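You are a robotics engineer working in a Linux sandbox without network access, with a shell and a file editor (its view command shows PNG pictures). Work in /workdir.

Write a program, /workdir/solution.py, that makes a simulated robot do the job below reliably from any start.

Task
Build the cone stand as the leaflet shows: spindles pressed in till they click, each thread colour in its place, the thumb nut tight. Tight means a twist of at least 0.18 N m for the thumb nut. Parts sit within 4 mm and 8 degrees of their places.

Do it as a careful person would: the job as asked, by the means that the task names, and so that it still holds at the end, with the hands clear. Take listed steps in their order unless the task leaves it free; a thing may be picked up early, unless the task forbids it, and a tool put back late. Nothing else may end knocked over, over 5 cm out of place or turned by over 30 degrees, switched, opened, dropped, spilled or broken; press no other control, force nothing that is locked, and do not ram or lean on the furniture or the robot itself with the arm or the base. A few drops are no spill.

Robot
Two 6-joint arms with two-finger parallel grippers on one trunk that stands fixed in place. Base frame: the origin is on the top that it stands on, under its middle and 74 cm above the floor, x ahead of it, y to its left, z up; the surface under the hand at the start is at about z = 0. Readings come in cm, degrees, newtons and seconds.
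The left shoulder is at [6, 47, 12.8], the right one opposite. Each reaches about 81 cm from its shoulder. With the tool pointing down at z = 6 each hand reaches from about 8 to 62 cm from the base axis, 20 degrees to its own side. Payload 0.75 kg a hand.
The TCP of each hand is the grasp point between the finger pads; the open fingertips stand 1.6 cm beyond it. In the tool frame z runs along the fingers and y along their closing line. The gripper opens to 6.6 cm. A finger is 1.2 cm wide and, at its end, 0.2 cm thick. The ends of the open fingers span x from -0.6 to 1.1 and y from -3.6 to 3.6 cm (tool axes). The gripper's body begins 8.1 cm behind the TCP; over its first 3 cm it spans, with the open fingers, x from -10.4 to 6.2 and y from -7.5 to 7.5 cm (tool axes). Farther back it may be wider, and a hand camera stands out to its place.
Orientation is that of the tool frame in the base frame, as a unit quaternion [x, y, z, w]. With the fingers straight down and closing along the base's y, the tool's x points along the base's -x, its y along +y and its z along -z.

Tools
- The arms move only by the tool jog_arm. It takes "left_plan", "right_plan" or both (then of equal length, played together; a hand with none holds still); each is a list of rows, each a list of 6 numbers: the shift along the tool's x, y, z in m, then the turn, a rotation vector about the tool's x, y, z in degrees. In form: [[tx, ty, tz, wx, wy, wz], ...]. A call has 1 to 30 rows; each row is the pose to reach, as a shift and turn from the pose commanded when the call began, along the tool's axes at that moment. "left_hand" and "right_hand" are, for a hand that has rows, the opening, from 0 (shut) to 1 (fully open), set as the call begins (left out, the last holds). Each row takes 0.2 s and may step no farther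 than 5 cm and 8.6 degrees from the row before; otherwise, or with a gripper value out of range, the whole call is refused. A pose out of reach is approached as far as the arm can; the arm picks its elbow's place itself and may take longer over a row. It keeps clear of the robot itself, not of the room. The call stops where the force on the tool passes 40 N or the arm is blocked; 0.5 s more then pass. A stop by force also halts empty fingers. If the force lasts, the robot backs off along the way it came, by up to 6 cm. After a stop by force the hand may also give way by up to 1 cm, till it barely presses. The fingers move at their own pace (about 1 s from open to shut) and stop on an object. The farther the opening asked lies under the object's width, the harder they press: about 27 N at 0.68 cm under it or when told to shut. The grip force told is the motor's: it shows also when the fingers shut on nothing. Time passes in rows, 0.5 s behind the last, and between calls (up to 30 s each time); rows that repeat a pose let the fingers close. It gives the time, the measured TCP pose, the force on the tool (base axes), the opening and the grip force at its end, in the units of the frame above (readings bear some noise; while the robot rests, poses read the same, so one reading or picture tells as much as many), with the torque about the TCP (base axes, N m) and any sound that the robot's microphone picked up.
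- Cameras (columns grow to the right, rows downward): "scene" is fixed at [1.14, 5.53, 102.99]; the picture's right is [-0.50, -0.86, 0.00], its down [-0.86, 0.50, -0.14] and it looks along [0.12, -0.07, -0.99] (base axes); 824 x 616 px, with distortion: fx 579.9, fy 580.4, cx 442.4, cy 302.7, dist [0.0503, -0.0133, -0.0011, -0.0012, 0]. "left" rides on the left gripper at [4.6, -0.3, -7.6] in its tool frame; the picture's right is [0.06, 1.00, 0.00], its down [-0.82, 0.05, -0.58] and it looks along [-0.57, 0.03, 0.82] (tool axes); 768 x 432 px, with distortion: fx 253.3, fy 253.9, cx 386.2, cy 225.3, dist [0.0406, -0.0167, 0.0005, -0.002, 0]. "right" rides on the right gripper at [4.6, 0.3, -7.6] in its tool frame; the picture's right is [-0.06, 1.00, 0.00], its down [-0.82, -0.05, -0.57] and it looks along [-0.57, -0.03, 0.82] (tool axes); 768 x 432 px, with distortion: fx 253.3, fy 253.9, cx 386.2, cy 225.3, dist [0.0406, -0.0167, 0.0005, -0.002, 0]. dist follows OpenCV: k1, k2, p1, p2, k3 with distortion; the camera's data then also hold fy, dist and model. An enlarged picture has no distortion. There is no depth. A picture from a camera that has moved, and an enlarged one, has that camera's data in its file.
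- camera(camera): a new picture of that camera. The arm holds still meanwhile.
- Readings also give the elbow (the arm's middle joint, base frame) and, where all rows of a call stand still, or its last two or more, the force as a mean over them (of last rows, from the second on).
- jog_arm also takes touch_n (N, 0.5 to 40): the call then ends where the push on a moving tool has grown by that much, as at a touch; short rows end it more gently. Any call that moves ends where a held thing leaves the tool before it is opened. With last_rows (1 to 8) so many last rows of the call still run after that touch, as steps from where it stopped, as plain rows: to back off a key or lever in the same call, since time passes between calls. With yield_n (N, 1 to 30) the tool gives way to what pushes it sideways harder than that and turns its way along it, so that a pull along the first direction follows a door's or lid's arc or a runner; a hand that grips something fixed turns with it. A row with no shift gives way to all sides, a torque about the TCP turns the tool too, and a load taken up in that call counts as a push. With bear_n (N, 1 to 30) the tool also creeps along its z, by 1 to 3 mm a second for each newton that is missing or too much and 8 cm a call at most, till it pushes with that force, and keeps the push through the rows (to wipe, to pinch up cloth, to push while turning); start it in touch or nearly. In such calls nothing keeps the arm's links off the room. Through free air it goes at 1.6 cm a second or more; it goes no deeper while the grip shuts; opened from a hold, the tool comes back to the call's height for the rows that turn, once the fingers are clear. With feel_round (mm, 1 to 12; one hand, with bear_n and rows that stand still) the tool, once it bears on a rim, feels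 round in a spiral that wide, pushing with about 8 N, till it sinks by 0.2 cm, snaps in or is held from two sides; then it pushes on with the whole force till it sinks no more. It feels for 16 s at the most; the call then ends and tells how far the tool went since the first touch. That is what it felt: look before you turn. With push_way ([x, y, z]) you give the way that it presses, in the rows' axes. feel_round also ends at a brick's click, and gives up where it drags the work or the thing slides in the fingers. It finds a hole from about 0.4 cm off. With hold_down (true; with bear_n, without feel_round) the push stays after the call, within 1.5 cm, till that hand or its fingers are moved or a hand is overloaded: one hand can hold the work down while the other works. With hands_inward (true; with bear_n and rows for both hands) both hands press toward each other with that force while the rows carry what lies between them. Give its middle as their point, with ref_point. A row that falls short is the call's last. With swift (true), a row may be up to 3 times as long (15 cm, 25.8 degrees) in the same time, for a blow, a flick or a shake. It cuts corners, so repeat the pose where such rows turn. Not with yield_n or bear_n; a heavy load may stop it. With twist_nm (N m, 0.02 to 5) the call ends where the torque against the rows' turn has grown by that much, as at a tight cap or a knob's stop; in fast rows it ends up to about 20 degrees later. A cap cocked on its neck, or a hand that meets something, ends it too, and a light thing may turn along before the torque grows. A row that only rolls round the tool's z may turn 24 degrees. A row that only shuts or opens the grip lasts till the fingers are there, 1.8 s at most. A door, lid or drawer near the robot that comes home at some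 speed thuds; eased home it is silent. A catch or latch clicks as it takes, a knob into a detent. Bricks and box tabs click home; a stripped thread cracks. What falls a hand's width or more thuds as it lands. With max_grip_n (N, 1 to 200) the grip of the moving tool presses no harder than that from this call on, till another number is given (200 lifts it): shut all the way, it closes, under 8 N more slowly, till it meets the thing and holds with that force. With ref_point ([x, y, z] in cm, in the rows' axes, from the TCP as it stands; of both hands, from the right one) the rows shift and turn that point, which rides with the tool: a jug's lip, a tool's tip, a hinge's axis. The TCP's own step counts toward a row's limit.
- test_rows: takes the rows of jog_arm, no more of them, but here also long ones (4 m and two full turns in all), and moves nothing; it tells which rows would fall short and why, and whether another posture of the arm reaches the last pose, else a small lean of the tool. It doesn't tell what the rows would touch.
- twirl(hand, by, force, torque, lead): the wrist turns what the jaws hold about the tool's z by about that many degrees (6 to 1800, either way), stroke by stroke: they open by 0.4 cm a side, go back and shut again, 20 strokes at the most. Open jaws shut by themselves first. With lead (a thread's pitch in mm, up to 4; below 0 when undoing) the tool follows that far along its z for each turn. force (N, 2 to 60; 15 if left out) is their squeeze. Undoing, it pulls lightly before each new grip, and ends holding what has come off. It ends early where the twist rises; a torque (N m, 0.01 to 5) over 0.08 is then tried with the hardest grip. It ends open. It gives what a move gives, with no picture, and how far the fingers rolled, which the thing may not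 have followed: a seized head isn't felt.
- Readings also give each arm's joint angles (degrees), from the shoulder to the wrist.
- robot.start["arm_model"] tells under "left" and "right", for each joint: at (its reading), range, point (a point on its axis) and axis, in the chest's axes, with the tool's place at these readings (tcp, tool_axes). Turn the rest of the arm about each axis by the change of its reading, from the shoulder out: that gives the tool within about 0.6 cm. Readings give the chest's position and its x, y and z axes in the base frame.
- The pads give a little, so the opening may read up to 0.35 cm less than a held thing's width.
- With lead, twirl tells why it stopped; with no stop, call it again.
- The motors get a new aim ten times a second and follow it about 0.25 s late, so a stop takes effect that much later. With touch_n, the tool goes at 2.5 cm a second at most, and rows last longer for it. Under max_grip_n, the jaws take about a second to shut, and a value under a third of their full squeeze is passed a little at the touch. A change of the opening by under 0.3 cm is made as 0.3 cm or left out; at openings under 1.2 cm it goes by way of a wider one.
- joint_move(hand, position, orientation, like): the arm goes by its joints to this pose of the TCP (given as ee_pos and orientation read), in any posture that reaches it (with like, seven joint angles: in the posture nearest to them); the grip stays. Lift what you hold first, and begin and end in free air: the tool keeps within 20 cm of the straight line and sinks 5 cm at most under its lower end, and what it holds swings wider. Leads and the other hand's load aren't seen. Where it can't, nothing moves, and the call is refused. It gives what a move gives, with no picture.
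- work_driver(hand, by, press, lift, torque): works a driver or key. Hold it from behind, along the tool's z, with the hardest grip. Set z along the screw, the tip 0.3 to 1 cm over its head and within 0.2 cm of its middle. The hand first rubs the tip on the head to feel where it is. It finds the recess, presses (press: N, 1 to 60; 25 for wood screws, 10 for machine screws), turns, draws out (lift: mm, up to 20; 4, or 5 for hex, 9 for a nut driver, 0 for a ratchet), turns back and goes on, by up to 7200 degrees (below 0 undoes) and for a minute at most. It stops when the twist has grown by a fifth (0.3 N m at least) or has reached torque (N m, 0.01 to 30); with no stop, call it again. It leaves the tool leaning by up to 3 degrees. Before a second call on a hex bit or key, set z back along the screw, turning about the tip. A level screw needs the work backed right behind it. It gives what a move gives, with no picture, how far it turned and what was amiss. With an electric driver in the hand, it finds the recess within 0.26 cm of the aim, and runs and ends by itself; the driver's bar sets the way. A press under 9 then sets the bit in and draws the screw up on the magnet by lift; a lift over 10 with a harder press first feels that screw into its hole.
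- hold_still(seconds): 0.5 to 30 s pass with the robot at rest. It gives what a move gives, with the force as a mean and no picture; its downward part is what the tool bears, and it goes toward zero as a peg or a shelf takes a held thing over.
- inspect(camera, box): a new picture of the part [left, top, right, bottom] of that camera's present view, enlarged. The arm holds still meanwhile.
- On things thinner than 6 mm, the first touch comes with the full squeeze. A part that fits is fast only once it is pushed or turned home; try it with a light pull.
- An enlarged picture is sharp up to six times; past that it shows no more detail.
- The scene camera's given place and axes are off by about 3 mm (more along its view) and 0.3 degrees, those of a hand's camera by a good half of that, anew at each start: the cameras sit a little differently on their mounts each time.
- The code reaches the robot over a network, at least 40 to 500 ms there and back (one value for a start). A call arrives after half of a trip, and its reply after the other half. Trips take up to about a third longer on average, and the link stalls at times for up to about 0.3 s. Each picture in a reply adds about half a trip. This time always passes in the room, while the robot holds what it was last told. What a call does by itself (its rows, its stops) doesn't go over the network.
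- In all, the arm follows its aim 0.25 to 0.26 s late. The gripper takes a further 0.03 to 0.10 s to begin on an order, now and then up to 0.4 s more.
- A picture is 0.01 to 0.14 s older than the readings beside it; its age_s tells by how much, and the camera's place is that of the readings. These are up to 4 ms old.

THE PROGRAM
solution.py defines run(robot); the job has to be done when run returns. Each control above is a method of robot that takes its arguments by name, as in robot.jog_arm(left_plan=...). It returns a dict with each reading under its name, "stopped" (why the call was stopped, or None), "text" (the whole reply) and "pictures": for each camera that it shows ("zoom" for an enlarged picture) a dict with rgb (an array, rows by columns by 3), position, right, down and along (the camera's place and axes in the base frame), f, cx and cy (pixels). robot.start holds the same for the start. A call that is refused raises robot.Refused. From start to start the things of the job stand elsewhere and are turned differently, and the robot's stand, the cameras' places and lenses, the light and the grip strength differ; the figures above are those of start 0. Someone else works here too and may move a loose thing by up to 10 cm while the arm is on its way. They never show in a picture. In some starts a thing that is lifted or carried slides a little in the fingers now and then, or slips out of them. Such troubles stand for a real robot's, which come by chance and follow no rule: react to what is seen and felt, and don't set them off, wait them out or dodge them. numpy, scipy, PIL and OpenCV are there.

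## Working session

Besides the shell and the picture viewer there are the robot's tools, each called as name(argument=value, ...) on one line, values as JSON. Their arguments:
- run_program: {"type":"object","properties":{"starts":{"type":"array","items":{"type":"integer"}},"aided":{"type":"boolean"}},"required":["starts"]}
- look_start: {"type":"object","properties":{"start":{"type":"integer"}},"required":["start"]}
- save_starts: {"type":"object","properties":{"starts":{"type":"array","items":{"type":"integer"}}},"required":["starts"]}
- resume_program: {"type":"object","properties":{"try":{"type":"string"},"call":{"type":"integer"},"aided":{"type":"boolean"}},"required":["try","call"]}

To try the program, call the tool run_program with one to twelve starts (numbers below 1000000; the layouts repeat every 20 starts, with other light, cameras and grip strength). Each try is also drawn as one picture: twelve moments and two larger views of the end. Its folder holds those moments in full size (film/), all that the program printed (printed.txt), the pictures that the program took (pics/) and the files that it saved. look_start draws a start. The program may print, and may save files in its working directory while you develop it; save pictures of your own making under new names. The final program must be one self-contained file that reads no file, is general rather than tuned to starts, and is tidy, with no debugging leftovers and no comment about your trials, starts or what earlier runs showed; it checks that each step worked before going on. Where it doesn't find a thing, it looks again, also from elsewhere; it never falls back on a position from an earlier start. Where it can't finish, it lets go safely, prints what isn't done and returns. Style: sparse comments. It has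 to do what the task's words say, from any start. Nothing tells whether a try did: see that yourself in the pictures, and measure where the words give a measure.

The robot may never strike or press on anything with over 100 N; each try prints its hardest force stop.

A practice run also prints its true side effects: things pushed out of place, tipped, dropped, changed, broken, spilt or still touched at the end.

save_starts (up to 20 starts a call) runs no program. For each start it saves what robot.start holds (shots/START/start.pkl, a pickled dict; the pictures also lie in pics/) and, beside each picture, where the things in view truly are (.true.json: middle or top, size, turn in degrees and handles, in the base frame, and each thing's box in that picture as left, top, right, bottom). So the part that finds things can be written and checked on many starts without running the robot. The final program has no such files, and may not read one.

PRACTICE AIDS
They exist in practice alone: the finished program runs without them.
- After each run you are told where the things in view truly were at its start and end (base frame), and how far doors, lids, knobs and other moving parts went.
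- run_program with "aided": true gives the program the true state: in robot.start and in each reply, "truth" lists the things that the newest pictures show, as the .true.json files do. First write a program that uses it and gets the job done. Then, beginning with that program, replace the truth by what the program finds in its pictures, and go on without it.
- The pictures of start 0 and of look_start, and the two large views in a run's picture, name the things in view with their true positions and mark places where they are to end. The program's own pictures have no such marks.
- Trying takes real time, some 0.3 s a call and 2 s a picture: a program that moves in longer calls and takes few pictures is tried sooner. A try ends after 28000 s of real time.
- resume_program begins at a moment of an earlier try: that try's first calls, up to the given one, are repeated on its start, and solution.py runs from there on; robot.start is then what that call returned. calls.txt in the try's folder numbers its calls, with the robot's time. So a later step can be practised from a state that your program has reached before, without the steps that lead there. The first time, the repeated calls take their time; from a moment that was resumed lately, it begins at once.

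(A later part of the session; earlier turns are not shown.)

```bash
cd /workdir; sed -n 980,1520p solution.py
```

```text
        if not seen:
            fit_fingers(arm, view)
            view.T, view.mount = arm.tool @ arm.mount, arm.mount
        T, matched = find_camera(room, arm, view, base, 8 if len(seen) < 1 else 4)
        if matched.sum() > 45 and matched.mean() > 0.6:
            seen.append((arm.u, T, distance))
            views.append(view)
            x = least_squares(misfit, np.zeros(9), loss='soft_l1').x
            arm.offsets, arm.shift = x[:6], x[6:]
    if len(seen) < 3:
        raise Trouble('the %s camera does not find the base' % arm.name)
    return views


# ---------------------------------------------------------------- finding things

def grounded(kind, R, place, floor):
    """The pose of a part that is turned as R, touches the floor and has its middle over the place."""
    T = pose(R=R) @ pose(-kind.solid.middle)
    return pose((*place[:2], floor - put(T, kind.solid.corners)[:, 2].min())) @ T


def resting(kind, place, yaw, fallen=False, floor=MAT):
    """The pose of a part that stands or lies on its side."""
    R = spin(yaw)
    if fallen:
        z0, r0, z1, r1, _ = kind.flanks[0]
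        R = R @ spin(90 + np.degrees(np.arctan2(r0 - r1, z1 - z0)), 0)
    return grounded(kind, R, place, floor)


def spindle_holes(room):
    return ([room.all(BLOCK)[0].T @ pose(hole) for hole in BLOCK_HOLES]
            + [room.base.T @ pose((*hole, SPINDLE_FOOT + 0.4)) for hole in HOLES])


def footings(room, view, kind, T, floor):
    """The poses that look like T in the view and in which the part would rest. The floor is for parts that stay put."""
    middle, upright = put(T, kind.solid.middle), T[2, 2] > 0.8
    if upright or not kind.round:
        axis = T[:3, abs(T[2, :3]).argmax()]
        T = about(middle, tipped(axis * np.sign(axis[2]), UP)) @ T

    def lowered(T, height):
        ray = middle - view.T[:3, 3]
        return pose(ray * (height - put(T, kind.solid.corners)[:, 2].min()) / ray[2]) @ T

    if kind in (BASE, LEAFLET, BLOCK):
        return [lowered(T, floor)]
    if kind is SPINDLE and upright:
        foot = lowered(T, floor)[:3, 3]
        rests = [hole[:3, 3] for hole in spindle_holes(room)] + [np.r_[foot[:2], height] for height in room.floors(foot)]
        return [lowered(T, rest[2]) for rest in rests if norm((foot - rest) * (1, 1, 3)) < 2.5]
    if kind is MAST:
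        on_rests = RESTS.distance(room.mat.T, put(lowered(T, 0.9), kind.solid.cloud)) < 0.1
        return [lowered(T, RESTS.high[2] if on_rests else MAT)]
    found = [lowered(T, height) for height in (MAT, 0, *TOPS.values())
             if height in room.floors(put(lowered(T, height), kind.solid.middle))]
    place, radius = put(lowered(T, MAT / 2), kind.solid.middle), kind.solid.high[0]
    beyond = room.mat.beyond(place)
    for side in np.flatnonzero((beyond > -0.6) & (beyond.max() < radius + 2)) if upright and kind.round else ():
        outward = room.mat.T[:3, side] * np.sign(room.mat.T[:3, side] @ (place - room.mat.middle))
        run = radius + np.clip(beyond[side] - 0.2 * kind.solid.middle[2], 0, radius)
        found.append(lowered(about(middle, tipped(UP, UP + outward * MAT / run)) @ T, 0))
    return found


def refine(view, kind, T, screens, rise=0.3, tilt=0.5, reaches=(0.6, 0.4, 0.25, 0.15)):
    """Fits a part's edges, starting from T. Gives the share of them that match and its pose."""
    middle = put(T, kind.solid.middle)
    changes, matched = align([(view, edges_in(view, kind, T, screens), lambda D: inv(view.T) @ about(middle, D[0]) @ T)],
                             [(0.6, 0.6, rise, tilt, tilt, 0.01 if kind.round and T[2, 2] > 0.9 else 5)], reaches)
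    return share_of(matched), about(middle, changes[0]) @ T


def visible(view, kind, T, screens):
    return in_sight(view, put(T, kind.fixed[::3, :3]), screens).mean()


def spot(room, view, kind, poses, radius, but=(), moved=False):
    """The likeliest part of that kind round the poses that is not known yet: its merit and its pose."""
    screens, floor = room.screens(but), put(poses[0], kind.solid.corners)[:, 2].min()
    step = 0.6 if norm(kind.solid.high - kind.solid.low) > 16 and kind is not MAST else 0.35

    def doubt(T):
        middle = put(T, kind.solid.middle)
        missed = sum(other is kind and norm(place - middle) < 2.5 for other, place in room.misses)
        far = np.clip(0.012 * (room.mat.beyond(middle).max() - 5) if room.mat else 0, 0, 0.15)
        return far + 0.08 * missed + (0.3 * max(0.7 - room.novelty(put(T, kind.solid.cloud[::5])), 0) if moved else 0)

    def appraised(T):
        share, T = refine(view, kind, T, screens, *((0.05, 0.1) if kind is SPINDLE else (0.25, 2.5 if kind.round else 0.1)))
        crowded = (moved or radius > 5) and any(other.kind.solid.distance(other.T, put(T, kind.solid.cloud)) < -0.5
                                                for other in room.things if other not in but)
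        return (share + outline_scores(view, kind, T, np.zeros((1, 3)), step, screens)[0]) / 2 - doubt(T) - 0.15 * crowded, T

    found = []
    scanned = sorted(scan(view, kind, poses, radius, step)[:400], key=lambda pair: 2 * doubt(pair[1]) - pair[0])
    for T in poses[:1] * (radius < 5) + [T for _, T in scanned]:
        if len(found) == 6:
            break
        if not room.taken(put(T, kind.solid.middle), but) and visible(view, kind, T, screens) > 0.4:
            options = [appraised(F) for F in footings(room, view, kind, T, floor) if not room.taken(put(F, kind.solid.middle), but)]
            found += [likeliest(options)] if options else []
    for merit, T in sorted(found, key=lambda pair: -pair[0])[:2]:
        if 0.45 < merit < 0.8:
            along = np.outer((-2.4, -1.2, 1.2, 2.4) if kind in (SPINDLE, MAST) and abs(T[2, 2]) < 0.5 else (), T[:3, 2])
            found += [appraised(pose(shift) @ T) for shift in np.r_[lathe((0, 2 * step), sides=4), along]]
    return likeliest(found)


def likeliest(found):
    return max(found, key=lambda pair: pair[0], default=(0, None))


PARTS = [('base', BASE, 1), ('leaflet', LEAFLET, 1), ('spindle block', BLOCK, 1), ('red cone', CONES[0], 1),
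         ('yellow cone', CONES[1], 1), ('blue cone', CONES[2], 1), ('guide bar', BAR, 1), ('foam pad', PAD, 3),
         ('cone holder', HOLDER, 3), ('mast', MAST, 1), ('thumb nut', NUT, 1)]


def stances(kind, place, any_way=False, floor=MAT):
    """The ways in which a part may rest at the place: as laid out, or in any way."""
    if kind is LEAFLET:
        return [resting(kind, place, 0, floor=0)]
    if not any_way:
        yaws = (0,) if kind.round or kind is BLOCK else (0, 180)
        return [resting(kind, place, yaw, kind is MAST, RESTS.high[2] if kind is MAST else floor) for yaw in yaws]
    if kind.round:
        fallen = range(0, 180 if kind is SPINDLE else 360, 12) if kind.flanks else ()
        return [resting(kind, place, 0, floor=floor)] + [resting(kind, place, yaw, True, floor) for yaw in fallen]
    return [resting(kind, place, yaw, kind is MAST, floor) for yaw in range(0, 360, 5)]


def swivelled(kind, T, most):
    """T, and the poses in which the part would rest there if it had been pushed round by up to that much."""
    middle = put(T, kind.solid.middle)
    if kind.round and T[2, 2] > 0.9:
        return [T] + stances(kind, middle) * bool(T[2, 2] < 0.999)
    return [about(middle, spin(angle)) @ T for angle in sorted(range(-most, most + 1, 5), key=abs)]


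def survey(room, views, least, any_way=False, parts=PARTS):
    """Adds the parts that are still unknown and show in the views. Gives the names of those that stay unknown."""
    missing = []
    for name, kind, count in parts:
        for _ in range(count - len(room.all(kind))):
            place, radius = ((50, 0), 18) if kind is LEAFLET else ((26, 0), 44)
            merit, T = likeliest([spot(room, view, kind, stances(kind, place, any_way), radius) for view in views])
            if merit < least:
                missing.append(name)
                break
            room.things.append(Thing(name, kind, T))
            if kind is BLOCK:
                block = room.things[-1]
                room.things += [Thing('spindle', SPINDLE, block.T @ pose(hole), block) for hole in BLOCK_HOLES]
    return missing


def rise_over(room, arm, target):
    """Brings the arm's camera well above the target; whether it can get there."""
    poses = [sighting(arm, target, heading, tilt, 32) for heading in range(0, 360, 20) for tilt in (0, 15, 30, 45)]
    cloud = room.cloud(arm)
    for T in sorted(poses, key=lambda T: arm.strain(T) + T[2, 2] * 4)[:12]:
        if arm.strain(T) < 9 and room.clearance(arm, arm.joints_for(T), WIDEST, cloud) > 2:
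            with suppress(Trouble):
                room.travel(arm, T, WIDEST)
            return True
    return False


def overview(room, arm, first=()):
    """Pictures of the first places and of the arm's side of the table by its own camera."""
    for target in [*first, *(np.array([x, y * arm.side, 0]) for x, y in ((32, 24), (12, 22), (38, 5)))]:
        if rise_over(room, arm, target):
            yield arm.look()


def refresh(room, view):
    """Follows the loose things that have been moved, as far as the view shows them."""
    held = [arm.held for arm in room.arms]
    for thing in room.things:
        kind, screens = thing.kind, room.screens([thing])
        if thing.carrier or thing in held or kind is LEAFLET or visible(view, kind, thing.T, screens) < 0.5:
            continue
        share = refine(view, kind, thing.T, screens, reaches=(0.6, 0.4, 0.25))[0]
        for radius in [1.5] * bool(share < 0.72 and kind is not BASE) + [12] * bool(share < 0.5):
            merit, T = spot(room, view, kind, swivelled(kind, thing.T, 30), radius, [thing] + room.riders(thing), radius > 2)
            if merit > 0.75 and (kind is not BASE or norm((T - thing.T)[:2, 3]) > 1.5):
                room.move(thing, T)
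                break


def looks_round(room, place):
    """Pictures of the table: by the scene camera with the arms out of the way, then by the free hands' cameras."""
    for arm in room.arms:
        room.park(arm)
    yield room.scene()
    for arm in sorted(room.arms, key=lambda arm: norm(arm.shoulder - place)):
        if not arm.held:
            yield from overview(room, arm, [place])
            room.park(arm)


def look_again(room, thing):
    """Finds a thing that has been moved or has fallen: the pose on which the views agree best."""
    kind, own = thing.kind, [thing] + room.riders(thing)
    holes = [T for T in spindle_holes(room) if kind is SPINDLE and not room.taken(put(T, 4 * UP), own)]
    searches = [([T], 1.5, False) for T in [thing.T] + holes]
    searches += [(stances(kind, thing.middle, True), 14, True), (stances(kind, room.mat.middle), 46, True)]
    if kind.round:
        searches += [(stances(kind, room.all(support)[0].middle, True, top), 11, True) for support, top in TOPS.items()]
    views, guesses = [], []
    for view in looks_round(room, thing.middle):
        refresh(room, view)
        screens = room.screens(own)
        for T, moved, merits in guesses:
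            if visible(view, kind, T, screens) > 0.6:
                merits.append(spot(room, view, kind, [T], 1.5, own, moved)[0])
        for poses, radius, moved in searches + [(stances(kind, room.mat.middle, True), 44, True)] * (not views):
            merit, T = spot(room, view, kind, poses, radius, own, moved)
            if merit > 0.55:
                guesses.append((T, moved, [merit] + [spot(room, other, kind, [T], 1.5, own, moved)[0] for other, hiding in views
                                                     if visible(other, kind, T, hiding) > 0.6]))
            if merit > 0.85:
                break
        views.append((view, screens))
        rating, T = likeliest([((sum(merits) + max(merits) + 0.4) / (len(merits) + 2), T) for T, _, merits in guesses])
        if rating > 0.7:
            break
    if rating > 0.52 and (kind is not BASE or norm((T - thing.T)[:2]) > 1.5):
        room.move(thing, T)
        thing.carrier = None


# ---------------------------------------------------------------- grasping

PINCH = np.array([0.45, 0, 0.9])
HOVER = 5.5


class Grip:
    """A way to hold a part: the tool's pose in the part's frame."""

    def __init__(self, kind, point, width, heading, tilt, cost):
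        self.T = pose(point) @ lean(heading, tilt) @ pose(-PINCH)
        self.T = raised(self.T, max(0, (0.5 if kind is NUT else 0.25) - put(self.T, FINGER)[:, 2].min()))
        self.centred = norm(point[:2]) < 1
        self.width, self.cost = width, cost + (abs(tilt) / 30) ** 1.5 + (tilt < 0)
        self.openings = {min(width + 1.3, WIDEST): 1.5, min(width + 2.2, WIDEST): 0}
        self.fits = hand_solid(round(max(self.openings), 1)).distance(self.T, kind.solid.cloud, HAND_MARGINS) > 0.15


@lru_cache(None)
def grips(kind):
    tilts = (0, 10, 20, 28, 35, 42, 50, 57, 64, 70, -10, -20, -30, -40, -50, -60) + (78, 86, 95, -70, -80, -95) * bool(kind.flanks)
    if kind is BAR:
        spots = [((0, 0, 0.6), 2.6, 0, 0), ((-3.5, 0, 0.6), 1.3, 0, 0)]
        spots += [((-6.4, y, 0.6), 1.8, 90, abs(y) / 4) for y in (-2.8, 2.8, -6.8, 6.8)]
        found = [Grip(kind, point, width, heading + back, tilt, cost)
                 for point, width, heading, cost in spots for back in (0, 180) for tilt in tilts]
    else:
        spots = {SPINDLE: ((4.0, 1.0), (5.5, 1.0), (7.0, 1.0)), PAD: ((0.5, 5.6),), HOLDER: ((3.2, 2.8), (3.9, 2.8), (1.6, 3.4)),
                 MAST: ((13.5, 1.4), (12, 1.4), (15, 1.4), (17, 1.4)), NUT: ((1.0, 2.6),)}.get(kind, ((6.6, 4.4), (4.2, 4.8), (2.0, 5.15)))
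        found = [Grip(kind, (0, 0, height), width, 0, tilt, k + 2 * (width > spots[0][1]))
                 for k, (height, width) in enumerate(spots) for tilt in tilts]
    return [grip for grip in found if grip.fits]


def floor_under(thing):
    return np.clip(thing.corners[:, 2].min(), 0, MAT)


def pick_poses(thing, grip):
    """The poses of the tool for a grip, each with the pose from which it comes."""
    kind, floor = thing.kind, floor_under(thing)
    for end, S in product([thing.T] + [thing.T @ kind.flip] * (kind is SPINDLE and not thing.carrier), kind.spins):
        T = end @ S @ grip.T
        if T[2, 2] < -0.3 and abs(T[2, 1]) < 0.3:
            T = raised(T, np.clip(floor + 0.2 - put(T, FINGER)[:, 2].min(), 0, 0.6))
            yield T, T @ pose((0, 0, -HOVER)), raised(T, 3.5)


class Seat:
    """Where a part goes: its pose on a carrier, and how far it slides on from the mouth."""

    def __init__(self, carrier, place, entry, drops=(0.0,)):
        self.carrier, self.place, self.entry, self.drops = carrier, place, entry, drops

    @property
    def T(self):
        return self.carrier.T @ self.place

    def above(self, T, height):
        return pose(height * self.carrier.T[:3, 2]) @ T

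    def height_of(self, thing):
        return (thing.T[:3, 3] - self.T[:3, 3]) @ self.carrier.T[:3, 2]


def place_poses(kind, seat, grasp, drop=0.0):
    """The seated poses of the tool, each with the poses that it passes."""
    for S in kind.spins:
        T = seat.T @ S @ grasp
        yield seat.above(T, drop), seat.above(T, seat.entry + 2), seat.above(T, drop) @ pose((0, 0, -4))


def easiest(room, arm, options, opening, cloud, floor, limit=np.inf, margin=MARGIN):
    """The option, a list of poses, with least strain and most room: (cost, its first pose)."""
    best = limit, None
    for strain, poses in options:
        if strain >= best[0]:
            break
        clear = 9
        for T in poses:
            clear = min(clear, room.clearance(arm, arm.joints_for(T), opening, cloud, floor=floor))
            if clear < margin:
                break
        if clear >= margin and strain + 3 * max(0, 0.8 - clear) < best[0]:
            best = strain + 3 * max(0, 0.8 - clear), poses[0]
    return best


def by_strain(arm, options):
    options = [(max(arm.strain(T) for T in poses), poses) for poses in options]
    return sorted((option for option in options if option[0] < np.inf), key=lambda option: option[0])


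def placing(room, arm, kind, seat, grasp, opening, cloud, limit=np.inf):
    """The best way to seat a part: (cost, the tool's seated pose, the height over it at which to let go)."""
    best = limit, None, 0
    for drop in seat.drops:
        options = by_strain(arm, place_poses(kind, seat, grasp, drop))
        cost, T = easiest(room, arm, options, opening, cloud, MAT - 0.2, best[0] - drop)
        if T is not None:
            best = cost + drop, seat.above(T, -drop), drop
    return best


def plan(room, things, seat, limit):
    """The best way under the limit to take one of the things to the seat: its cost and (thing, arm, grip, opening, pose)."""
    kind, clouds = things[0].kind, {thing: room.cloud(but=[thing]) for thing in things}
    choices = []
    for arm, grip in product(room.arms, [grip for grip in grips(kind) if grip.cost < limit and (grip.centred or not seat.entry)]):
        places = by_strain(arm, place_poses(kind, seat, grip.T))
        for thing in things if places else ():
            picks = by_strain(arm, pick_poses(thing, grip))
            for opening, extra in grip.openings.items() if picks else ():
                choices.append((grip.cost + extra + picks[0][0] + places[0][0], thing, arm, grip, opening, picks))
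    best = None
    for bound, thing, arm, grip, opening, picks in sorted(choices, key=lambda choice: choice[0]):
        if bound >= limit:
            break
        cost = grip.cost + grip.openings[opening]
        more, T = easiest(room, arm, picks, opening, clouds[thing], floor_under(thing), limit - cost, thing.margin)
        if T is not None:
            cost += more
            more, at, _ = placing(room, arm, kind, seat, grip.T, min(grip.width + 1, WIDEST), clouds[thing], limit - cost)
            if at is not None:
                limit, best = cost + more, (thing, arm, grip, opening, T)
    return limit, best


def free_places(room, thing, R=None):
    """Seats on the mat with room for the thing, the roomiest and nearest first. It is tilted as R, else as it would rest."""
    kind, cloud = thing.kind, put(inv(room.mat.T), room.cloud(but=[thing]))
    cloud = cloud[cloud[:, 2] < 3]
    if R is None:
        R = resting(kind, (0, 0), 0, kind in (SPINDLE, MAST) or bool(kind.flanks) and thing.T[2, 2] < 0.6)
    places = []
    for yaw in [0] if kind.round and R[2, 2] > 0.999 else range(0, 360, 30):
        stance = grounded(kind, spin(yaw) @ R, (0, 0), MAT)
        half = abs(put(stance, kind.solid.corners)[:, :2]).max(0)
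        for place in box(range(-12, 13, 3), range(-30, 31, 3), (0,)):
            T = pose(place) @ stance
            if (abs(place[:2]) + np.minimum(half, 4) < BOARD.solid.high[:2] - 0.5).all():
                spare = kind.solid.distance(T, cloud)
                if spare > 1.5 and not room.taken(put(room.mat.T, place + 1.5 * UP), [thing]):
                    places.append((norm((put(room.mat.T, place) - thing.middle)[:2]) - 10 * spare, T))
    return [Seat(room.mat, T, 0) for _, T in sorted(places, key=lambda pair: pair[0])]


@contextmanager
def supposing(poses):
    present = {thing: thing.T for thing in poses}
    for thing in poses:
        thing.T = poses[thing]
    yield
    for thing in poses:
        thing.T = present[thing]


def stopover(room, thing, seat, later=()):
    """A place to which the thing can be taken now, and from which to its seat when things stand as they will later."""
    cloud, floor = room.cloud(but=[thing]), floor_under(thing)
    if all(easiest(room, arm, by_strain(arm, pick_poses(thing, grip)), min(grip.openings), cloud, floor, 20, thing.margin)[1] is None
           for grip, arm in product(grips(thing.kind), room.arms)):
        return None
    places = free_places(room, thing)
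    best = 30, None
    for batch in (places[k::len(places) // 30 + 1] for k in range(len(places) // 30 + 1)):
        onward = []
        for place in batch:
            with supposing({**dict(later), thing: place.T}):
                onward.append(plan(room, [thing], seat, 12)[0])
        for k in np.argsort(np.floor(onward), kind='stable')[:sum(np.array(onward) < 12)][:12]:
            cost, way = plan(room, [thing], batch[k], best[0] - onward[k] - 1)
            if way:
                best = cost + onward[k], batch[k]
        if best[1]:
            return best[1]


def mast_support(view, share, T, screens):
    """How many edges speak for the mast at T. Those of the tenon, by which its ends differ, count threefold."""
    edges = edges_in(view, MAST, T, screens)
    _, (matched,) = align([(view, edges, lambda D: inv(view.T) @ T @ D[0])], [np.full(6, 0.01)], (0.1,))
    return (share - 0.4) * len(edges) + 2 * (matched[abs(edges[:, 2] - TENON + 0.5) < 0.6] - 0.4).sum()


def sight(room, view, thing, radius):
    """The pose within the radius in which the thing matches the view best: the share of its edges that do, and the pose."""
    kind, screens, reaches = thing.kind, room.screens([thing]), (0.4, 0.25, 0.12, 0.08)
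    guesses, found = [thing.T], []
    if kind is MAST:
        guesses += [thing.T @ about(SHAFT / 2 * UP, spin(180, 0))]
    elif kind is SPINDLE and not thing.carrier:
        guesses += [raised(thing.T, rise) for rise in (-1.9, 1.9)]  # in a hole of the block or on its top
    elif kind.round and thing.T[2, 2] < 0.5:
        guesses += stances(kind, thing.middle)
    if kind.round and abs(thing.T[2, 2]) < 0.5:  # one end may rest on something
        level = unit(np.cross(thing.T[:3, 2], UP))
        guesses += [about(thing.middle, pose(R=turn(pitch * level))) @ thing.T for pitch in (-15, 15)]
    for guess in guesses:
        merit, seen = spot(room, view, kind, swivelled(kind, guess, 15), radius, [thing])
        if merit > 0.4:
            for T in footings(room, view, kind, seen, put(guess, kind.solid.corners)[:, 2].min()):
                aslant, rod = 0.8 < T[2, 2] < 0.999, kind in (SPINDLE, MAST)
                for slide in np.arange(-3, 3.1, 0.6) if rod and abs(T[2, 2]) < 0.5 else (0,):
                    found.append(refine(view, kind, T @ pose(slide * UP), screens, 0.05 if rod else 0.2, 3 if aslant else 0.1, reaches))
            share, T = refine(view, kind, seen, screens, 0.4, 8, reaches)
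            found += [(share - 0.15, T)] * bool(kind is not SPINDLE or T[2, 2] < 0.5)

    def evidence(share, T):
        same_way, moved = T[:3, 2] @ thing.T[:3, 2] > 0, min(norm(put(T, kind.solid.middle) - thing.middle), 2)
        if kind is MAST:
            return mast_support(view, share, T, screens) + (12 if radius < 3 else 4) * same_way - 2 * moved
        return (share - 0.55) * visible(view, kind, T, screens) + 0.02 * same_way - 0.01 * moved

    return max(found, key=lambda pair: evidence(*pair), default=(0, None))


def locate(room, arm, thing, radius=2.5):
    """Finds the thing again with the hand's camera."""
    near = (thing.corners[:, None] + box((-2.5, 2.5), (-2.5, 2.5), (0,))).reshape(-1, 3)
    for radius, points in ((radius, near), (13, None)):
        view = arm.look(points)
        share, T = sight(room, view, thing, radius)
        if share > 0.5:
            thing.T = T
            return
    room.misses.append((thing.kind, thing.middle))
    raise Lost(thing)


def look_over(room, thing):
    """Finds the thing again from well above, where all of it shows."""
    for arm in sorted(room.arms, key=lambda arm: norm(arm.shoulder - thing.middle)):
        if rise_over(room, arm, thing.middle):
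            return locate(room, arm, thing, 4)


def close_on(arm, T, width, squeeze):
    """Goes in to T and shuts the fingers; whether they have met something that wide."""
    arm.slide(T @ pose((0, 0, -2.2)))
    arm.trim(T @ pose((0, 0, -2.2)), PINCH, 0.2, 1)
    arm.slide(T, 0.7)
    if arm.force[2] > 9:  # the fingertips stand on something
        T = raised(T, np.clip(put(arm.tool, PINCH)[2] - put(T, PINCH)[2] + 0.15, 0.1, 1.2))
        arm.play([arm.joints_for(raised(T, 0.3))] * 2)
    arm.trim(T, PINCH, 0.1, 3)
    if norm(put(arm.tool, PINCH) - put(T, PINCH)) > 0.7:
        return False
    arm.jaws(0, max_grip_n=squeeze)
    return width - 0.8 < arm.gap < width + 0.6


def pick(room, things, seat):
    """Takes one of the things with a grip that suits the seat. Gives the arm, or None if there is no such grip."""
    if things[0].kind is MAST:
        look_over(room, things[0])
    for attempt in range(4):
        cost, choice = plan(room, things, seat, 20)
        if not choice:
            return None
        thing, arm, grip, opening, T = choice
        if thing.kind.solid.distance(raised(thing.T, 3.5), room.other(arm).cloud()) < 3:
            room.park(room.other(arm))
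        room.travel(arm, T @ pose((0, 0, -HOVER)), opening)
        before, middle = thing.T, thing.middle
        locate(room, arm, thing)
        T = thing.T @ inv(before) @ T
        if norm(thing.middle - middle) < 1.3 and norm(angles(thing.T @ inv(before))) < 5 + 4 * attempt and arm.strain(T) < np.inf:
            break
    else:
        raise Trouble('the %s does not keep still' % thing.name)
    if not close_on(arm, T, grip.width, 12 if thing.kind is PAD else 200):
        arm.failures.append(arm.joints_for(T))
        arm.jaws(opening)
        arm.slide(T @ pose((0, 0, -HOVER)))
        raise Trouble('the fingers missed the %s' % thing.name)
    if thing.T[:3, 2] @ (T @ inv(grip.T))[:3, 2] < 0:
        thing.T = thing.T @ thing.kind.flip
    miss = put(inv(T), put(arm.tool, PINCH)) - PINCH
    arm.held, arm.grasp, arm.width = thing, inv(thing.T) @ T @ pose(miss * (1, 0, 1)), arm.gap
    thing.carrier = None
    arm.slide(raised(arm.tool, 3.5), 1.0)
    return arm


# ---------------------------------------------------------------- fitting parts

STANDOFF = 2.2
PLAY = {BASE: (0.05, 0.05, 0.005, 0.01, 0.01, 0.2), SPINDLE: (0.01, 0.01, 0.01, 0.7, 0.7, 0.01),
        MAST: (0.01, 0.01, 0.01, 0.4, 0.4, 0.5), BAR: (0.03, 0.03, 0.08, 1.2, 1.2, 1), NUT: (0.02, 0.02, 0.2, 0.5, 0.5, 0.01)}
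OTHER_PLAY = 0.1, 0.1, 0.2, 0.8, 0.8, 0.01
IN_HAND = 0.12, 0.03, 0.12, 0.4, 1.3, 0.4
HAND_ERROR = 0.15, 0.15, 0.13, 0.27, 0.27, 0.27


def watch(room, watcher, point, known):
    """Brings a free hand's camera to where it sees the point, if possible across the known heading; whether it did."""
    cloud, screens = room.cloud(watcher), room.screens([watcher])
    targets = point + box((-0.8, 0.8), (-0.8, 0.8), (-0.9, 0.3, 1.6))
    poses = [sighting(watcher, point, heading, tilt, distance, off_axis) for heading in range(0, 360, 15)
             for tilt, off_axis in ((10, 32), (25, 28), (40, 22), (55, 16), (66, 16)) for distance in (21, 27, 34)]
    options = []
    for T in poses + [watcher.tool]:
        ray = put(T, watcher.mount[:3, 3]) - point
        if angle_of(-ray, put(pose(R=T), spin(-24, 1)[:3, 2])) < 17:
            alike = max(0, abs((heading_of(ray) - known) % 180 - 90) - 25) / 10
            stays = np.allclose(T, watcher.tool)
```

```bash
cd /workdir; sed -n 1520,1900p solution.py
```

```text
            stays = np.allclose(T, watcher.tool)
            options.append((watcher.strain(T) + norm(ray) / 12 + abs(angle_of(ray, UP) - 58) / 25 + alike - 1.5 * stays, T))
    best = 14, None
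    for cost, T in sorted(options, key=lambda option: option[0]):
        if cost >= best[0]:
            break
        eye = put(T, watcher.mount[:3, 3])
        hidden = np.any([solid.hides(put(inv(at), targets), put(inv(at), eye), grown) for solid, at, grown in screens], 0)
        cost += 8 * hidden.mean()
        if cost < best[0] and room.clearance(watcher, watcher.joints_for(T), WIDEST, cloud) > 2.2:
            best = cost, T
    if best[1] is not None and not np.allclose(best[1], watcher.tool):
        room.travel(watcher, best[1], WIDEST)
    return best[1] is not None


def rough_shift(links, shifts, index):
    """The shift at which most edges match for one of the changes of the links, given the shifts of the others."""
    D = [pose(shift) for shift in shifts]
    links = [(view, edges, lambda own, place=place: place(D[:index] + own + D[index + 1:])) for view, edges, place in links]
    best, enough = (0.35, np.zeros(3)), 0.68 if sum(len(edges) for _, edges, _ in links) > 150 else 0.86
    for shift in sorted(0.55 * box(*[(0, -1, 1)] * 3), key=norm)[:19]:
        (change,), matched = align(links, [(0.25, 0.25, 0.25, 0.05, 0.05, 0.05)], (0.45, 0.3, 0.2), np.r_[shift, 0, 0, 0])
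        if share_of(matched) > best[0] + 0.04:
            best = share_of(matched), change[:3, 3]
        if best[0] > enough:
            break
    return best[1]


def gauge(room, arm, views, marks, scales):
    """Fits the marks, the held part and the poses of the cameras to the views, of which the first is the arm's.

    Gives the share of the edges that matched for each of these things.
    """
    held = [arm.held] * bool(arm.held)
    things = marks + held
    spreads = [PLAY.get(mark.kind, OTHER_PLAY) for mark in marks] + [IN_HAND] * len(held) + [HAND_ERROR] * len(views)
    for scale in scales:
        tools = {view: view.T @ inv(view.mount) for view in views}

        def tool(D, view):
            return tools[view] @ D[len(things) + views.index(view)]

        def placed(D, thing):
            if thing is arm.held:
                return tool(D, views[0]) @ about(PINCH, D[len(marks)]) @ inv(arm.grasp)
            T = thing.T
            while thing in marks:
                T, thing = about(thing.T[:3, 3], D[marks.index(thing)]) @ T, thing.carrier
            return T

        def link(thing, view):
            other = views[-1] if view is views[0] else views[0]
            edges = edges_in(view, thing.kind, thing.T, room.screens([thing] + room.arms) + other.hand_screen)
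            return view, edges, lambda D: inv(tool(D, view) @ view.mount) @ placed(D, thing)

        links = {(thing, view): link(thing, view) for thing in things for view in views}
        start = np.zeros((len(spreads), 6))
        for k in range(len(views))[::-1] if scale == 1 else ():
            seen = [links[mark, views[k]] for mark in marks]
            if held and k == 0 < len(views) - 1 and sum(len(edges) for _, edges, _ in seen) < 8:
                seen = [links[arm.held, view] for view in views[1:]]
            start[len(things) + k, :3] = rough_shift(seen, start[:, :3], len(things) + k)
        D, matched = align(list(links.values()), scale * np.array(spreads), scale * np.array([0.55, 0.4, 0.3, 0.22]), start)
        shares = {thing: share_of(matched[i * len(views):(i + 1) * len(views)]) for i, thing in enumerate(things)}
        poses = {thing: placed(D, thing) for thing in things if shares[thing] > 0.35}
        for thing, T in poses.items():
            room.move(thing, T)
            if thing is arm.held:
                arm.grasp = inv(T) @ tool(D, views[0])
        for k, view in enumerate(views):
            if share_of(matched[k::len(views)]) > 0.4:
                view.T = tool(D, view) @ view.mount
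        arm.trust(views[0])
    if len(views) > 1:
        room.other(arm).trust(views[-1])
    return shares


def find_in_hand(room, arm, views, enough):
    """Looks for the held part wherever it may have slid or swung between the fingers."""
    part, screens, pinch = arm.held, room.screens([arm.held]), arm.tool @ pose(PINCH)
    step = min(55 / norm(part.corners - pinch[:3, 3], axis=1).max(), 10)
    slips = box((0, -0.8, 0.8, -1.6, 1.6), step * np.arange(-80 // step, 80 / step + 1), (0, 0.8, 1.6, 2.4, -0.8))
    best = 0.5, part.T
    for x, swing, z in sorted(slips, key=lambda slip: norm(slip * (1, 0.025, 0.6)))[:280]:
        M = spin(swing, 1) @ pose((x, 0, z)) @ inv(pinch) @ part.T
        links = [(view, edges_in(view, part.kind, pinch @ M, screens), lambda D, view=view: inv(view.T) @ pinch @ D[0] @ M)
                 for view in views]
        D, matched = align(links, [(0.25, 0.03, 0.25, 0.4, 3, 0.4)], (0.6, 0.35, 0.2, 0.1))
        if share_of(matched) > best[0] + 0.03:
            best = share_of(matched), pinch @ D[0] @ M
        if best[0] > enough:
            break
    arm.grasp = inv(best[1]) @ arm.tool
    arm.follow()


def measure(room, arm, seat, sides=1):
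    """Measures a seat and the parts at it with the hand's camera, and with the other hand's from so many sides."""
    base, watcher, mouth = room.base, room.other(arm), put(seat.T, seat.entry * UP)
    near = mouth + box((-6, 6), (-6, 6), (-3, 6))
    views, known = [], heading_of(arm.tool[:3, 1]) + 90
    for _ in range(sides):
        if watch(room, watcher, mouth, known):
            views.append(watcher.look(np.vstack([near, base.corners]) if mouth[2] < 15 else near))
            known = heading_of(views[-1].T[:3, 3] - mouth)
    views.insert(0, arm.look())
    marks = [base] + [thing for thing in room.riders(base) if thing is seat.carrier or norm((thing.T[:3, 3] - mouth)[:2]) < 2.5]
    shares = gauge(room, arm, views, marks, (1, 0.4))
    if max(shares[mark] for mark in marks) < 0.4:
        if sides == 2:
            raise Lost(base)
        return measure(room, arm, seat, 2)
    enough = 0.78 if arm.held and arm.held.kind in (SPINDLE, MAST) else 0.62  # a rod that has slid differs only at its ends
    if arm.held and shares[arm.held] < enough:
        find_in_hand(room, arm, views, enough + 0.08)
        shares = gauge(room, arm, views, marks, (0.4,))
    return shares


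def line_up(room, arm, seat, sides):
    """Brings the held part over its seat, and measures both."""
    part = arm.held
    for _ in range(4):
        _, T, drop = placing(room, arm, part.kind, seat, arm.grasp, min(arm.width + 1, WIDEST), room.cloud(but=[part]))
        if T is None:
            raise Unfit('the %s cannot be fitted as it is held' % part.name)
        turned = inv(seat.T) @ T @ inv(arm.grasp)
        aside = pose(2.4 * T[:3, 1] * np.sign(T[:3, 1] @ (arm.shoulder - T[:3, 3])) * (part.kind is BAR))  # or it hides the mast
        room.travel(arm, aside @ seat.above(T, seat.entry + STANDOFF))
        shares = measure(room, arm, seat, sides)
        off = inv(aside @ seat.above(seat.T @ turned @ arm.grasp, seat.entry + STANDOFF)) @ arm.tool
        if shares[part] < 0.45 or shares[seat.carrier] < 0.35 and sides == 1:
            sides = 2
        elif norm(off[:3, 3]) < 1.6 and norm(angles(off)) < 5:
            return Insertion(room, arm, seat, turned, drop)
    raise Unfit('the %s does not show over its place' % part.name)


class Insertion:
    """A held part on its way into its seat. Heights count from the mouth that it is to pass."""

    def __init__(self, room, arm, seat, turned, drop=0.0):
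        self.room, self.arm, self.part, self.seat = room, arm, arm.held, seat
        self.turned, self.drop = turned, drop
        self.mouth, self.aside = seat.entry, np.eye(4)

    def goal(self, height):
        return self.seat.above(self.seat.T @ self.aside @ self.turned @ self.arm.grasp, self.mouth + height)

    @property
    def foot(self):
        return inv(self.arm.grasp)[:3, 3]

    @property
    def height(self):
        return self.seat.height_of(self.part) - self.mouth

    def sink(self, depth, step=0.25):
        """Lets the part down in steps till it is that deep or stalls."""
        stalls = 0
        while self.height > -depth and stalls < (2 if self.height < 0.2 else 4):
            before = self.height
            self.arm.creep(self.goal(max(before - step, -depth - 0.25)), self.foot)
            stalls = stalls + 1 if self.height > before - max(0.1, 0.25 * min(step, before + depth)) else 0

    def lift(self, height):
        touch = self.height
        for _ in range(2):
            if self.height < touch + 0.2:
                self.arm.play([self.arm.steered(self.goal(max(touch, 0) + height), self.foot)] * 2)

    def tap(self, depth, attempt):
        """Taps the foot on and round the mouth, wider with each attempt, till it sinks in that deep; whether it did."""
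        count, reach = (5, (0.2, 0.4, 0)) if self.part.kind is BAR else (3, min(0.06 + 0.02 * attempt, 0.18))
        for k in range(count):
            self.aside = pose(spin(137 * (count * attempt + k))[:3, 0] * reach * (k > 0))
            self.sink(depth + 0.2)
            self.aside = np.eye(4)
            if self.height < -depth:
                return True
            self.lift(0.45)
        return False

    def is_in(self, depth):
        """Whether the cameras see the part in the mouth, and not just pushed aside in the fingers."""
        share = measure(self.room, self.arm, self.seat)[self.part]
        off = inv(self.seat.T) @ self.part.T
        return share > 0.4 and self.height < 0.3 - depth and norm(off[:2, 3]) < 0.6 and angle_of(off[:3, 2], UP) < 12

    def press(self, forces, depth):
        """Presses down ever harder till it clicks or is that deep."""
        for newtons in forces:
            self.arm.bear(self.goal(self.height), self.foot, newtons)
            if self.arm.clicked or self.arm.reply['stopped'] or self.height < -depth:
                break


def enter(room, arm, seat, depth):
    """Leads the held part that deep into the seat's mouth."""
    for attempt in range(7):
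        insertion = line_up(room, arm, seat, 2 if attempt or arm.held.kind in (BAR, NUT) else 1)
        arm.slide(insertion.goal(0.8), 0.6)
        if insertion.tap(depth, attempt) and insertion.is_in(depth):
            return insertion
        arm.slide(raised(arm.tool, seat.entry + STANDOFF - max(seat.height_of(arm.held), 0)), 0.8)
    raise Unfit('the %s does not go in' % arm.held.name)


def let_go(arm, back=4):
    arm.held = None
    arm.relax()
    arm.jaws(min(arm.width + 1.1, WIDEST))
    arm.slide(arm.tool @ pose((0, 0, -back)), 1.0)


def withdraw(room, arm):
    """Draws the hand straight out of whatever it is at: up with a part in it, else backward."""
    if not arm.held and arm.squeeze > 2 and arm.gap > 0.6:
        arm.jaws(min(arm.gap + 1.5, WIDEST))
    arm.relax()
    cloud = room.cloud(but=[arm.held])
    for distance in range(12):
        T = raised(arm.tool, distance) if arm.held else arm.tool @ pose((0, 0, -distance))
        if room.clearance(arm, arm.joints_for(T), arm.gap, cloud, arm.load) > 1:
            if distance and arm.strain(T) < np.inf:
                arm.slide(T, 1.0)
            break


def confirm(room, arm, part, seat):
    """Checks that a part that has left the hand sits in its place."""
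    for sides in (1, 2):
        part.T, part.carrier = seat.T, seat.carrier
        share = measure(room, arm, seat, sides).get(part, 0)
        if share > 0.5 and abs(seat.height_of(part)) < (0.7 if part.kind is BAR else 0.35):  # the bar hangs askew at first
            return
    raise Lost(part)


def set_down(room, arm, places):
    """Puts the held part on the first of the places that the arm can take it to, else tilted as the hand allows."""
    part, cloud = arm.held, room.cloud(but=[arm.held])
    tilts = [R for R in (part.T, lean(0, 25) @ inv(arm.grasp)) if part.kind is not MAST or abs(R[2, 2]) < 0.5]
    for place in places + [place for R in tilts for place in free_places(room, part, R)[:150]]:
        _, T, _ = placing(room, arm, part.kind, place, arm.grasp, min(arm.width + 1.1, WIDEST), cloud, 12)
        if T is not None:
            break
    else:
        raise Trouble('there is no place for the %s' % part.name)
    room.travel(arm, raised(T, 3))
    insertion = Insertion(room, arm, place, inv(place.T) @ T @ inv(arm.grasp))
    insertion.sink(-0.6, 0.8)
    insertion.sink(0.4)
    let_go(arm)
    part.T = place.T @ insertion.turned


# ---------------------------------------------------------------- the thumb nut

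NUT_FOOT = TENON + 0.15
THREAD, PITCH = 0.6, 0.1  # how far the nut has to be screwed down, and how far it goes in a turn
NUT_OPENING = 4.4
TWISTS = 0.17, 0.34, 0.34, 0.19  # N m: running the nut down, two pulls, and the proof that it is tight


def strokes_for(room, nut, at, span):
    """The arm and the grip that turn the nut farthest in one stroke, with the first and the last angle."""
    cloud, best = room.cloud(but=[nut]), (np.inf,)
    for arm, grip in product(room.arms, grips(NUT)):
        costs = []
        for angle in range(0, 360, 10):
            T = at(grip, angle, THREAD)
            cost = max(arm.strain(T), arm.strain(T @ pose((0, 0, -3))) - 4)
            costs.append(cost if cost < 4 and room.clearance(arm, arm.joints_for(T), NUT_OPENING, cloud) > 0.2 else np.inf)
        for first, length in product(range(36), range(4, span // 10 + 1)):
            cost = grip.cost + max(costs[k % 36] for k in range(first, first + length + 1)) - length
            if cost < best[0]:
                best = cost, arm, grip, 10 * (first + length), 10 * first
    if best[0] == np.inf:
        raise Trouble('the thumb nut is out of reach')
    return best[1:]


def tighten(room, span):
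    """Screws the nut down in strokes of up to that span, pulls it tight and tries whether it stands the twist."""
    nut, axis = room.all(NUT)[0], Seat(room.all(MAST)[0], pose(NUT_FOOT * UP), 1.0)

    def at(grip, angle, height):
        return axis.above(pose(axis.T[:3, 3], room.base.T) @ spin(angle) @ grip.T, height)

    def arc(begin, end, step):
        return [arm.joints_for(at(grip, angle, height)) for angle in np.linspace(begin, end, int(abs(end - begin) / step) + 2)[1:]]

    def seen_height(sides):
        for sides in range(sides, 3):
            if measure(room, arm, axis, sides)[nut] > 0.5:
                return np.clip(axis.height_of(nut), 0, THREAD + 0.2)
        raise Lost(nut)

    arm, grip, first, last = strokes_for(room, nut, at, span)
    room.travel(arm, at(grip, first, THREAD) @ pose((0, 0, -3)), NUT_OPENING)
    height, stage = seen_height(1), 0
    arm.slide(at(grip, first, height), 0.7)
    for stroke in range(int(1.5 * 360 * THREAD / PITCH / (first - last)) + 12):
        if stage == 1 or stage == stroke % 4 == 0:
            height = seen_height(stage)
            stage *= int(height < 0.3)
        arm.trim(at(grip, first, height), PINCH, 0.12, 3)
        if norm(put(at(grip, first, height), PINCH) - put(arm.tool, PINCH)) > 0.6:
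            raise Trouble('the hand does not get to the thumb nut')
        arm.play([arm.u] * 3, 0, touching=True, max_grip_n=200)
        if not 2 < arm.gap < 3:
            raise Trouble('the fingers missed the thumb nut')
        end = first - 40 if stage else last
        path = arc(first, end, 4)
        stopped = arm.play(path + path[-1:], touching=True, twist_nm=TWISTS[stage])
        angle = first - (first - end) * (norm(np.array(path) - arm.u, axis=1).argmin() + 1) / len(path) if stopped else end
        if stopped and 'torque' not in stopped or arm.gap < 2:
            raise Trouble('the fingers slid off the thumb nut')
        stage = stage + 1 if stopped or stage in (1, 2) else 0
        height = max(height - PITCH * (first - angle) / 360, 0)
        arm.jaws(NUT_OPENING)
        arm.play(arc(angle, first, 7.5))
        if stage == len(TWISTS):
            return arm.slide(arm.tool @ pose((0, 0, -3)), 1.0)
    raise Trouble('the thumb nut does not get tight')


# ---------------------------------------------------------------- the job

def find_base(room):
    """Finds the base and the mat that it stands on."""
    room.things, room.mat = [], None
    for least, swings in product((0.78, 0.6), (((0, 0), (0, 0)), ((70, 0), (0, 0)), ((-35, 0), (25, 14)))):
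        for arm, swing in zip(room.arms, swings):
            room.travel(arm, arm.home + np.pad(swing, (0, 4)), WIDEST)
        view = room.scene()
        if not survey(room, [view], least, least < 0.7, PARTS[:1]):
            break
    else:
        raise Trouble('the base is not to be seen')
    shift = (MAT - room.base.T[2, 3]) * UP
    room.scene_shift, view.T, room.base.T = room.scene_shift + shift, pose(shift) @ view.T, pose(shift) @ room.base.T
    survey(room, [view], 0.65, parts=PARTS[:2])
    guess = pose(room.base.middle * (1, 1, 0))
    guess = likeliest(scan(view, BOARD, [guess], 18, 0.8) + [(0.1, guess)])[1]
    room.mat = Thing('mat', BOARD, refine(view, BOARD, guess, room.screens(), 0.01, 0.01, (1.2, 0.8, 0.5, 0.3))[1])
    room.arms[1].leeway = LEEWAY + np.clip(1.5 - room.mat.middle[1], 0, 4)  # the farther the mat lies toward the wall, the farther that is
    return view


def get_ready(room):
    """Calibrates both arms and finds all parts."""
    views = [find_base(room)]
    survey(room, views, 0.8)
    for arm in room.arms:
        views += calibrate(room, arm)[:2]
        room.park(arm)
    shift = np.mean([arm.shift for arm in room.arms], 0) * (1, 1, 0)
    room.scene_shift = room.scene_shift - shift
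    for arm in room.arms:
        arm.shift = arm.shift - shift
    for item in room.things + views + [room.mat]:
        item.T = pose(-shift) @ item.T
    missing = survey(room, views[1:], 0.8)
    for arm in room.arms:
        for view in overview(room, arm) if missing else ():
            views.append(view)
            missing = survey(room, [view], 0.8)
            if not missing:
                break
        room.park(arm)
    missing = missing and survey(room, views, 0.62) and survey(room, views, 0.6, True)
    if set(missing) - {'leaflet'}:
        raise Trouble('this is not to be seen: ' + ', '.join(missing))


def empty_hands(room):
```

```bash
cd /workdir; sed -n 1900,2121p solution.py
```

```text
def empty_hands(room):
    for arm in room.arms:
        if arm.held:
            set_down(room, arm, free_places(room, arm.held))


def put_aside(room, thing, seat, later=()):
    """Takes the thing to a stopover on its way to the seat; whether there is one."""
    place = stopover(room, thing, seat, later)
    arm = place and pick(room, [thing], place)
    if arm:
        set_down(room, arm, [place] + free_places(room, thing))
    return bool(arm)


def clear_round(room, thing):
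    """Takes a loose part away that is close beside the thing; whether there was one."""
    outline = put(thing.T, thing.kind.solid.cloud)
    for other in sorted(room.things, key=lambda other: other.kind.solid.distance(other.T, outline)):
        kind = other.kind
        if other is not thing and (kind.round or kind is BAR) and not other.carrier and kind.solid.distance(other.T, outline) < 2.5:
            places = [place for place in free_places(room, other) if kind.solid.distance(place.T, outline) > 2.9
                      and norm(place.T[:3, 3] - thing.middle) > 12 * kind.round]
            for place in places[:30:3]:
                arm = pick(room, [other], place)
                if arm:
                    set_down(room, arm, [place] + places)
                    return True
    return False


def fetch(room, things, seat):
    """Takes one of the things, by way of a stopover on the mat if no grip suits both its place and its seat."""
    empty_hands(room)
    for attempt in range(4):
        refresh(room, room.scene())
        arm = pick(room, things, seat)
        if arm:
            return arm
        if not any(put_aside(room, thing, seat) for thing in things):
            if not attempt:
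                look_over(room, things[0])
            elif not clear_round(room, things[0]):
                things[0].margin = max(things[0].margin - 0.3, -0.6)
    raise Trouble('no grip suits the %s' % things[0].name)


def make_room(room, to_come):
    """Lays the long parts out anew that no grip would suit once the steps before theirs are done."""
    empty_hands(room)
    later = {}
    for _, kind, seat, _ in to_come:
        thing = next(thing for thing in room.loose(kind) if thing not in later)
        with supposing(later):
            easy = kind not in (MAST, BAR) or plan(room, [thing], seat, 8)[1]
            seated = seat.T
        if not easy:
            put_aside(room, thing, seat, later)
        later[thing] = seated


def recover(room, trouble):
    for arm in room.arms:
        withdraw(room, arm)
    if isinstance(trouble, Lost):
        look_again(room, trouble.thing)
    elif isinstance(trouble, Unfit):
        empty_hands(room)
    else:
        for arm in sorted(room.arms, key=lambda arm: bool(arm.held)):
            room.park(arm)


def persist(room, task, tries=12):
    """Does the task, and takes it up again after a mishap."""
    trouble = None
    for _ in range(tries):
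        try:
            if trouble:
                recover(room, trouble)
            return task()
        except Exception as error:
            trouble = error
    raise trouble


def fit(room, kind, seat, how):
    """Fits a part of that kind; after a mishap it goes on with the same part."""
    things, arm = room.loose(kind), None

    def task():
        nonlocal things, arm
        if not (arm and (arm.held or things[0].carrier)):
            arm = None
            arm = fetch(room, things, seat)
            things, arm.clicked = [arm.held], False
        part = things[0]
        try:
            if arm.held:
                how(room, arm, seat)
                let_go(arm)
        except Lost as lost:
            if lost.thing is not part or norm((part.T - seat.T)[:2, 3]) > 3:
                raise
            arm.jaws(min(arm.width + 1.1, WIDEST))
        confirm(room, arm, part, seat)
        if kind is SPINDLE and not arm.clicked:
            part.T, part.carrier = raised(part.T, 0.5), None
            raise Trouble('the spindle has not clicked')

    persist(room, task)


def press_in(room, arm, seat):
    insertion = enter(room, arm, seat, 0.22)
    for most in (20, 26, 32):
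        insertion.press(np.linspace(6, most, 4), seat.entry + 0.5)
        if arm.clicked:
            return
        arm.relax()
        if not insertion.is_in(0.22):
            raise Trouble('the spindle is not in its hole')
    arm.clicked = insertion.height < 0.1 - seat.entry


def slide_on(room, arm, seat):
    insertion = enter(room, arm, seat, min(0.7, seat.entry / 2))
    insertion.sink(seat.entry - insertion.drop, 1.2)
    if arm.held.kind is MAST and insertion.height > -2:
        raise Unfit('the mast does not go down into its socket')


def centre_on_stud(arm, mast):
    """Corrects the hand's place across the bar by where the stud shows, light, in the bar's hole."""
    view, bar = arm.look(), arm.held
    across, window = np.arange(-0.6, 0.61, 0.02), np.sin(np.linspace(0, np.pi, 33)[1:-1])
    hole, rim = (np.log(view.sample(view.project(put(bar.T, box(np.arange(-0.45, 0.46, 0.05), ys, (1.2,)))).reshape(-1, len(ys), 2))[..., 0] + 8)
                 for ys in (across, (-0.85, -0.75, 0.75, 0.85)))
    light = np.convolve(np.clip(hole - np.median(rim), -0.3, 0.3).mean(0), window / window.sum(), 'valid')
    error = put(inv(bar.T) @ mast.T, TENON * UP)[1] - across[15 + light.argmax()]
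    if np.ptp(light) > 0.15:
        view.T = pose(error * bar.T[:3, 1]) @ view.T
        arm.trust(view)


def seat_bar(room, arm, seat):
    """Leads the bar over the stud, then onto the tenon, which has hardly any play."""
    mast = seat.carrier
    mast.T = room.base.T @ pose((*SOCKET, PLATE))
    insertion = enter(room, arm, seat, 1.0)
    insertion.mouth = TENON - SHAFT
    for step in (0, 0, 1, -1, 0, 2, -2, 1, -1, 0):
        centre_on_stud(arm, mast)
        insertion.aside = pose((0.1 * step, 0, 0))
        insertion.lift(0.3)
        insertion.sink(0.7)
        if insertion.height < -0.5:
            return insertion.sink(insertion.mouth - 0.1)
    raise Trouble('the guide bar does not go onto the tenon')


def on_spindle(room, hole, height):
    """The seat on the hole's spindle at that height over the base's foot."""
    spindle = min(room.all(SPINDLE), key=lambda thing: norm(thing.T[:3, 3] - put(room.base.T, (*hole, 0))))
    return Seat(spindle, pose((0, 0, height - SPINDLE_FOOT)), SPINDLE_FOOT + 8.5 - height, (0.3, 1.2, 2.2))


def steps(room):
    """The leaflet's steps: what each is called, the kind of part, its seat and the way to fit it."""
    base, mast = room.base, room.all(MAST)[0]
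    for hole in sorted(HOLES, key=lambda hole: put(base.T, (*hole, 0))[1]):
        yield 'spindles', SPINDLE, Seat(base, pose((*hole, SPINDLE_FOOT)), PLATE - SPINDLE_FOOT), press_in
    for name, kinds, height in (('foam pads', [PAD] * 3, PLATE), ('cone holders', [HOLDER] * 3, PLATE + 1), ('cones', CONES, PLATE + 1)):
        for k in (1, 0, 2):
            yield name, kinds[k], on_spindle(room, HOLES[k], height), slide_on
    yield 'mast', MAST, Seat(base, pose((*SOCKET, PLATE)), SOCKET_TOP - PLATE), slide_on
    yield 'guide bar', BAR, Seat(mast, pose(SHAFT * UP), STUD - SHAFT), seat_bar
    yield 'thumb nut', NUT, Seat(mast, pose((NUT_FOOT + THREAD) * UP), STUD - NUT_FOOT - THREAD), slide_on


def build(room, to_do):
    persist(room, lambda: get_ready(room), 3)
    for index, (name, kind, seat, how) in enumerate(steps(room)):
        del to_do[:to_do.index(name)]
        if kind is CONES[1]:
            with suppress(Trouble):
                persist(room, lambda: make_room(room, list(steps(room))[index:]), 4)
        fit(room, kind, seat, how)
    spans = iter((110, 60, 40, 40, 40))

    def screw_on():
        if room.loose(NUT):
            fit(room, NUT, seat, slide_on)
        tighten(room, next(spans))

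    persist(room, screw_on, 5)


def leave(room):
    """Puts down what is still held and takes the hands away."""
    for arm in room.arms:
        with suppress(Exception):
            withdraw(room, arm)
    with suppress(Exception):
        empty_hands(room)
    for arm in room.arms:
        with suppress(Exception):
            if arm.held:  # there is no free place, so it goes straight down till it touches
                arm.slide(raised(arm.tool, MAT - arm.held.corners[:, 2].min()), 0.7, touch_n=12)
                let_go(arm)
            room.park(arm)


def run(robot):
    room = Room(robot)
    to_do = ['spindles', 'foam pads', 'cone holders', 'cones', 'mast', 'guide bar', 'thumb nut']
    try:
        build(room, to_do)
        print('The cone stand is built.')
    except Exception as trouble:
        print('Stopped: %s. Not done: %s.' % (trouble, ', '.join(to_do)))
    leave(room)
```

```bash
cd /workdir; cat t35.py | head -40; python3 t35.py 025_start232 2>&1 | tail -90 | cut -c1-200
```

```text
import re,sys,numpy as np
for s in sys.argv[1:]:
    rows=[]
    for l in open('runs/%s/notes.txt'%s):
        if l.startswith('stroke ') and 'bar' in l:
            m=re.search(r'ase (\S+) \S+ bar (\S+) (\S+) \[(.*?)\] (\S+) Fz (\S+) Tz (\S+) gap (\S+) (\S+)',l)
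            if not m: print('?',l[:80]); continue
            rows.append((l.split()[2] if 'end' not in l[:11] else 'E','torque' in l,float(m[2]),float(m[5]),float(m[7]),float(m[8]),float(m[9]),float(m[1])))
    tot=0; out=[]
    for a,b in zip(rows,rows[1:]):
        d=-((b[3]-b[2])-(a[3]-a[2])); d=(d+60)%360-60; tot+=d
        out.append('%s%s:%d(%.2f g%.1f b%d)'%(b[0],'*'*b[1],tot-2000,b[4],b[5],b[7]))
    if rows: print(s[-3:],rows[0][6],len(rows),' '.join(out[-8:]))
232 33.1 46 2:62(0.10 g2.5 b-89) 3:100(0.18 g2.5 b-89) 0*:108(0.02 g2.4 b-89) 0*:112(-0.06 g2.4 b-89) 1*:121(0.12 g2.4 b-89) 2*:126(-0.05 g2.4 b-89) 3*:126(-0.04 g2.5 b-89) E:127(-0.10 g4.4 b-89)
```

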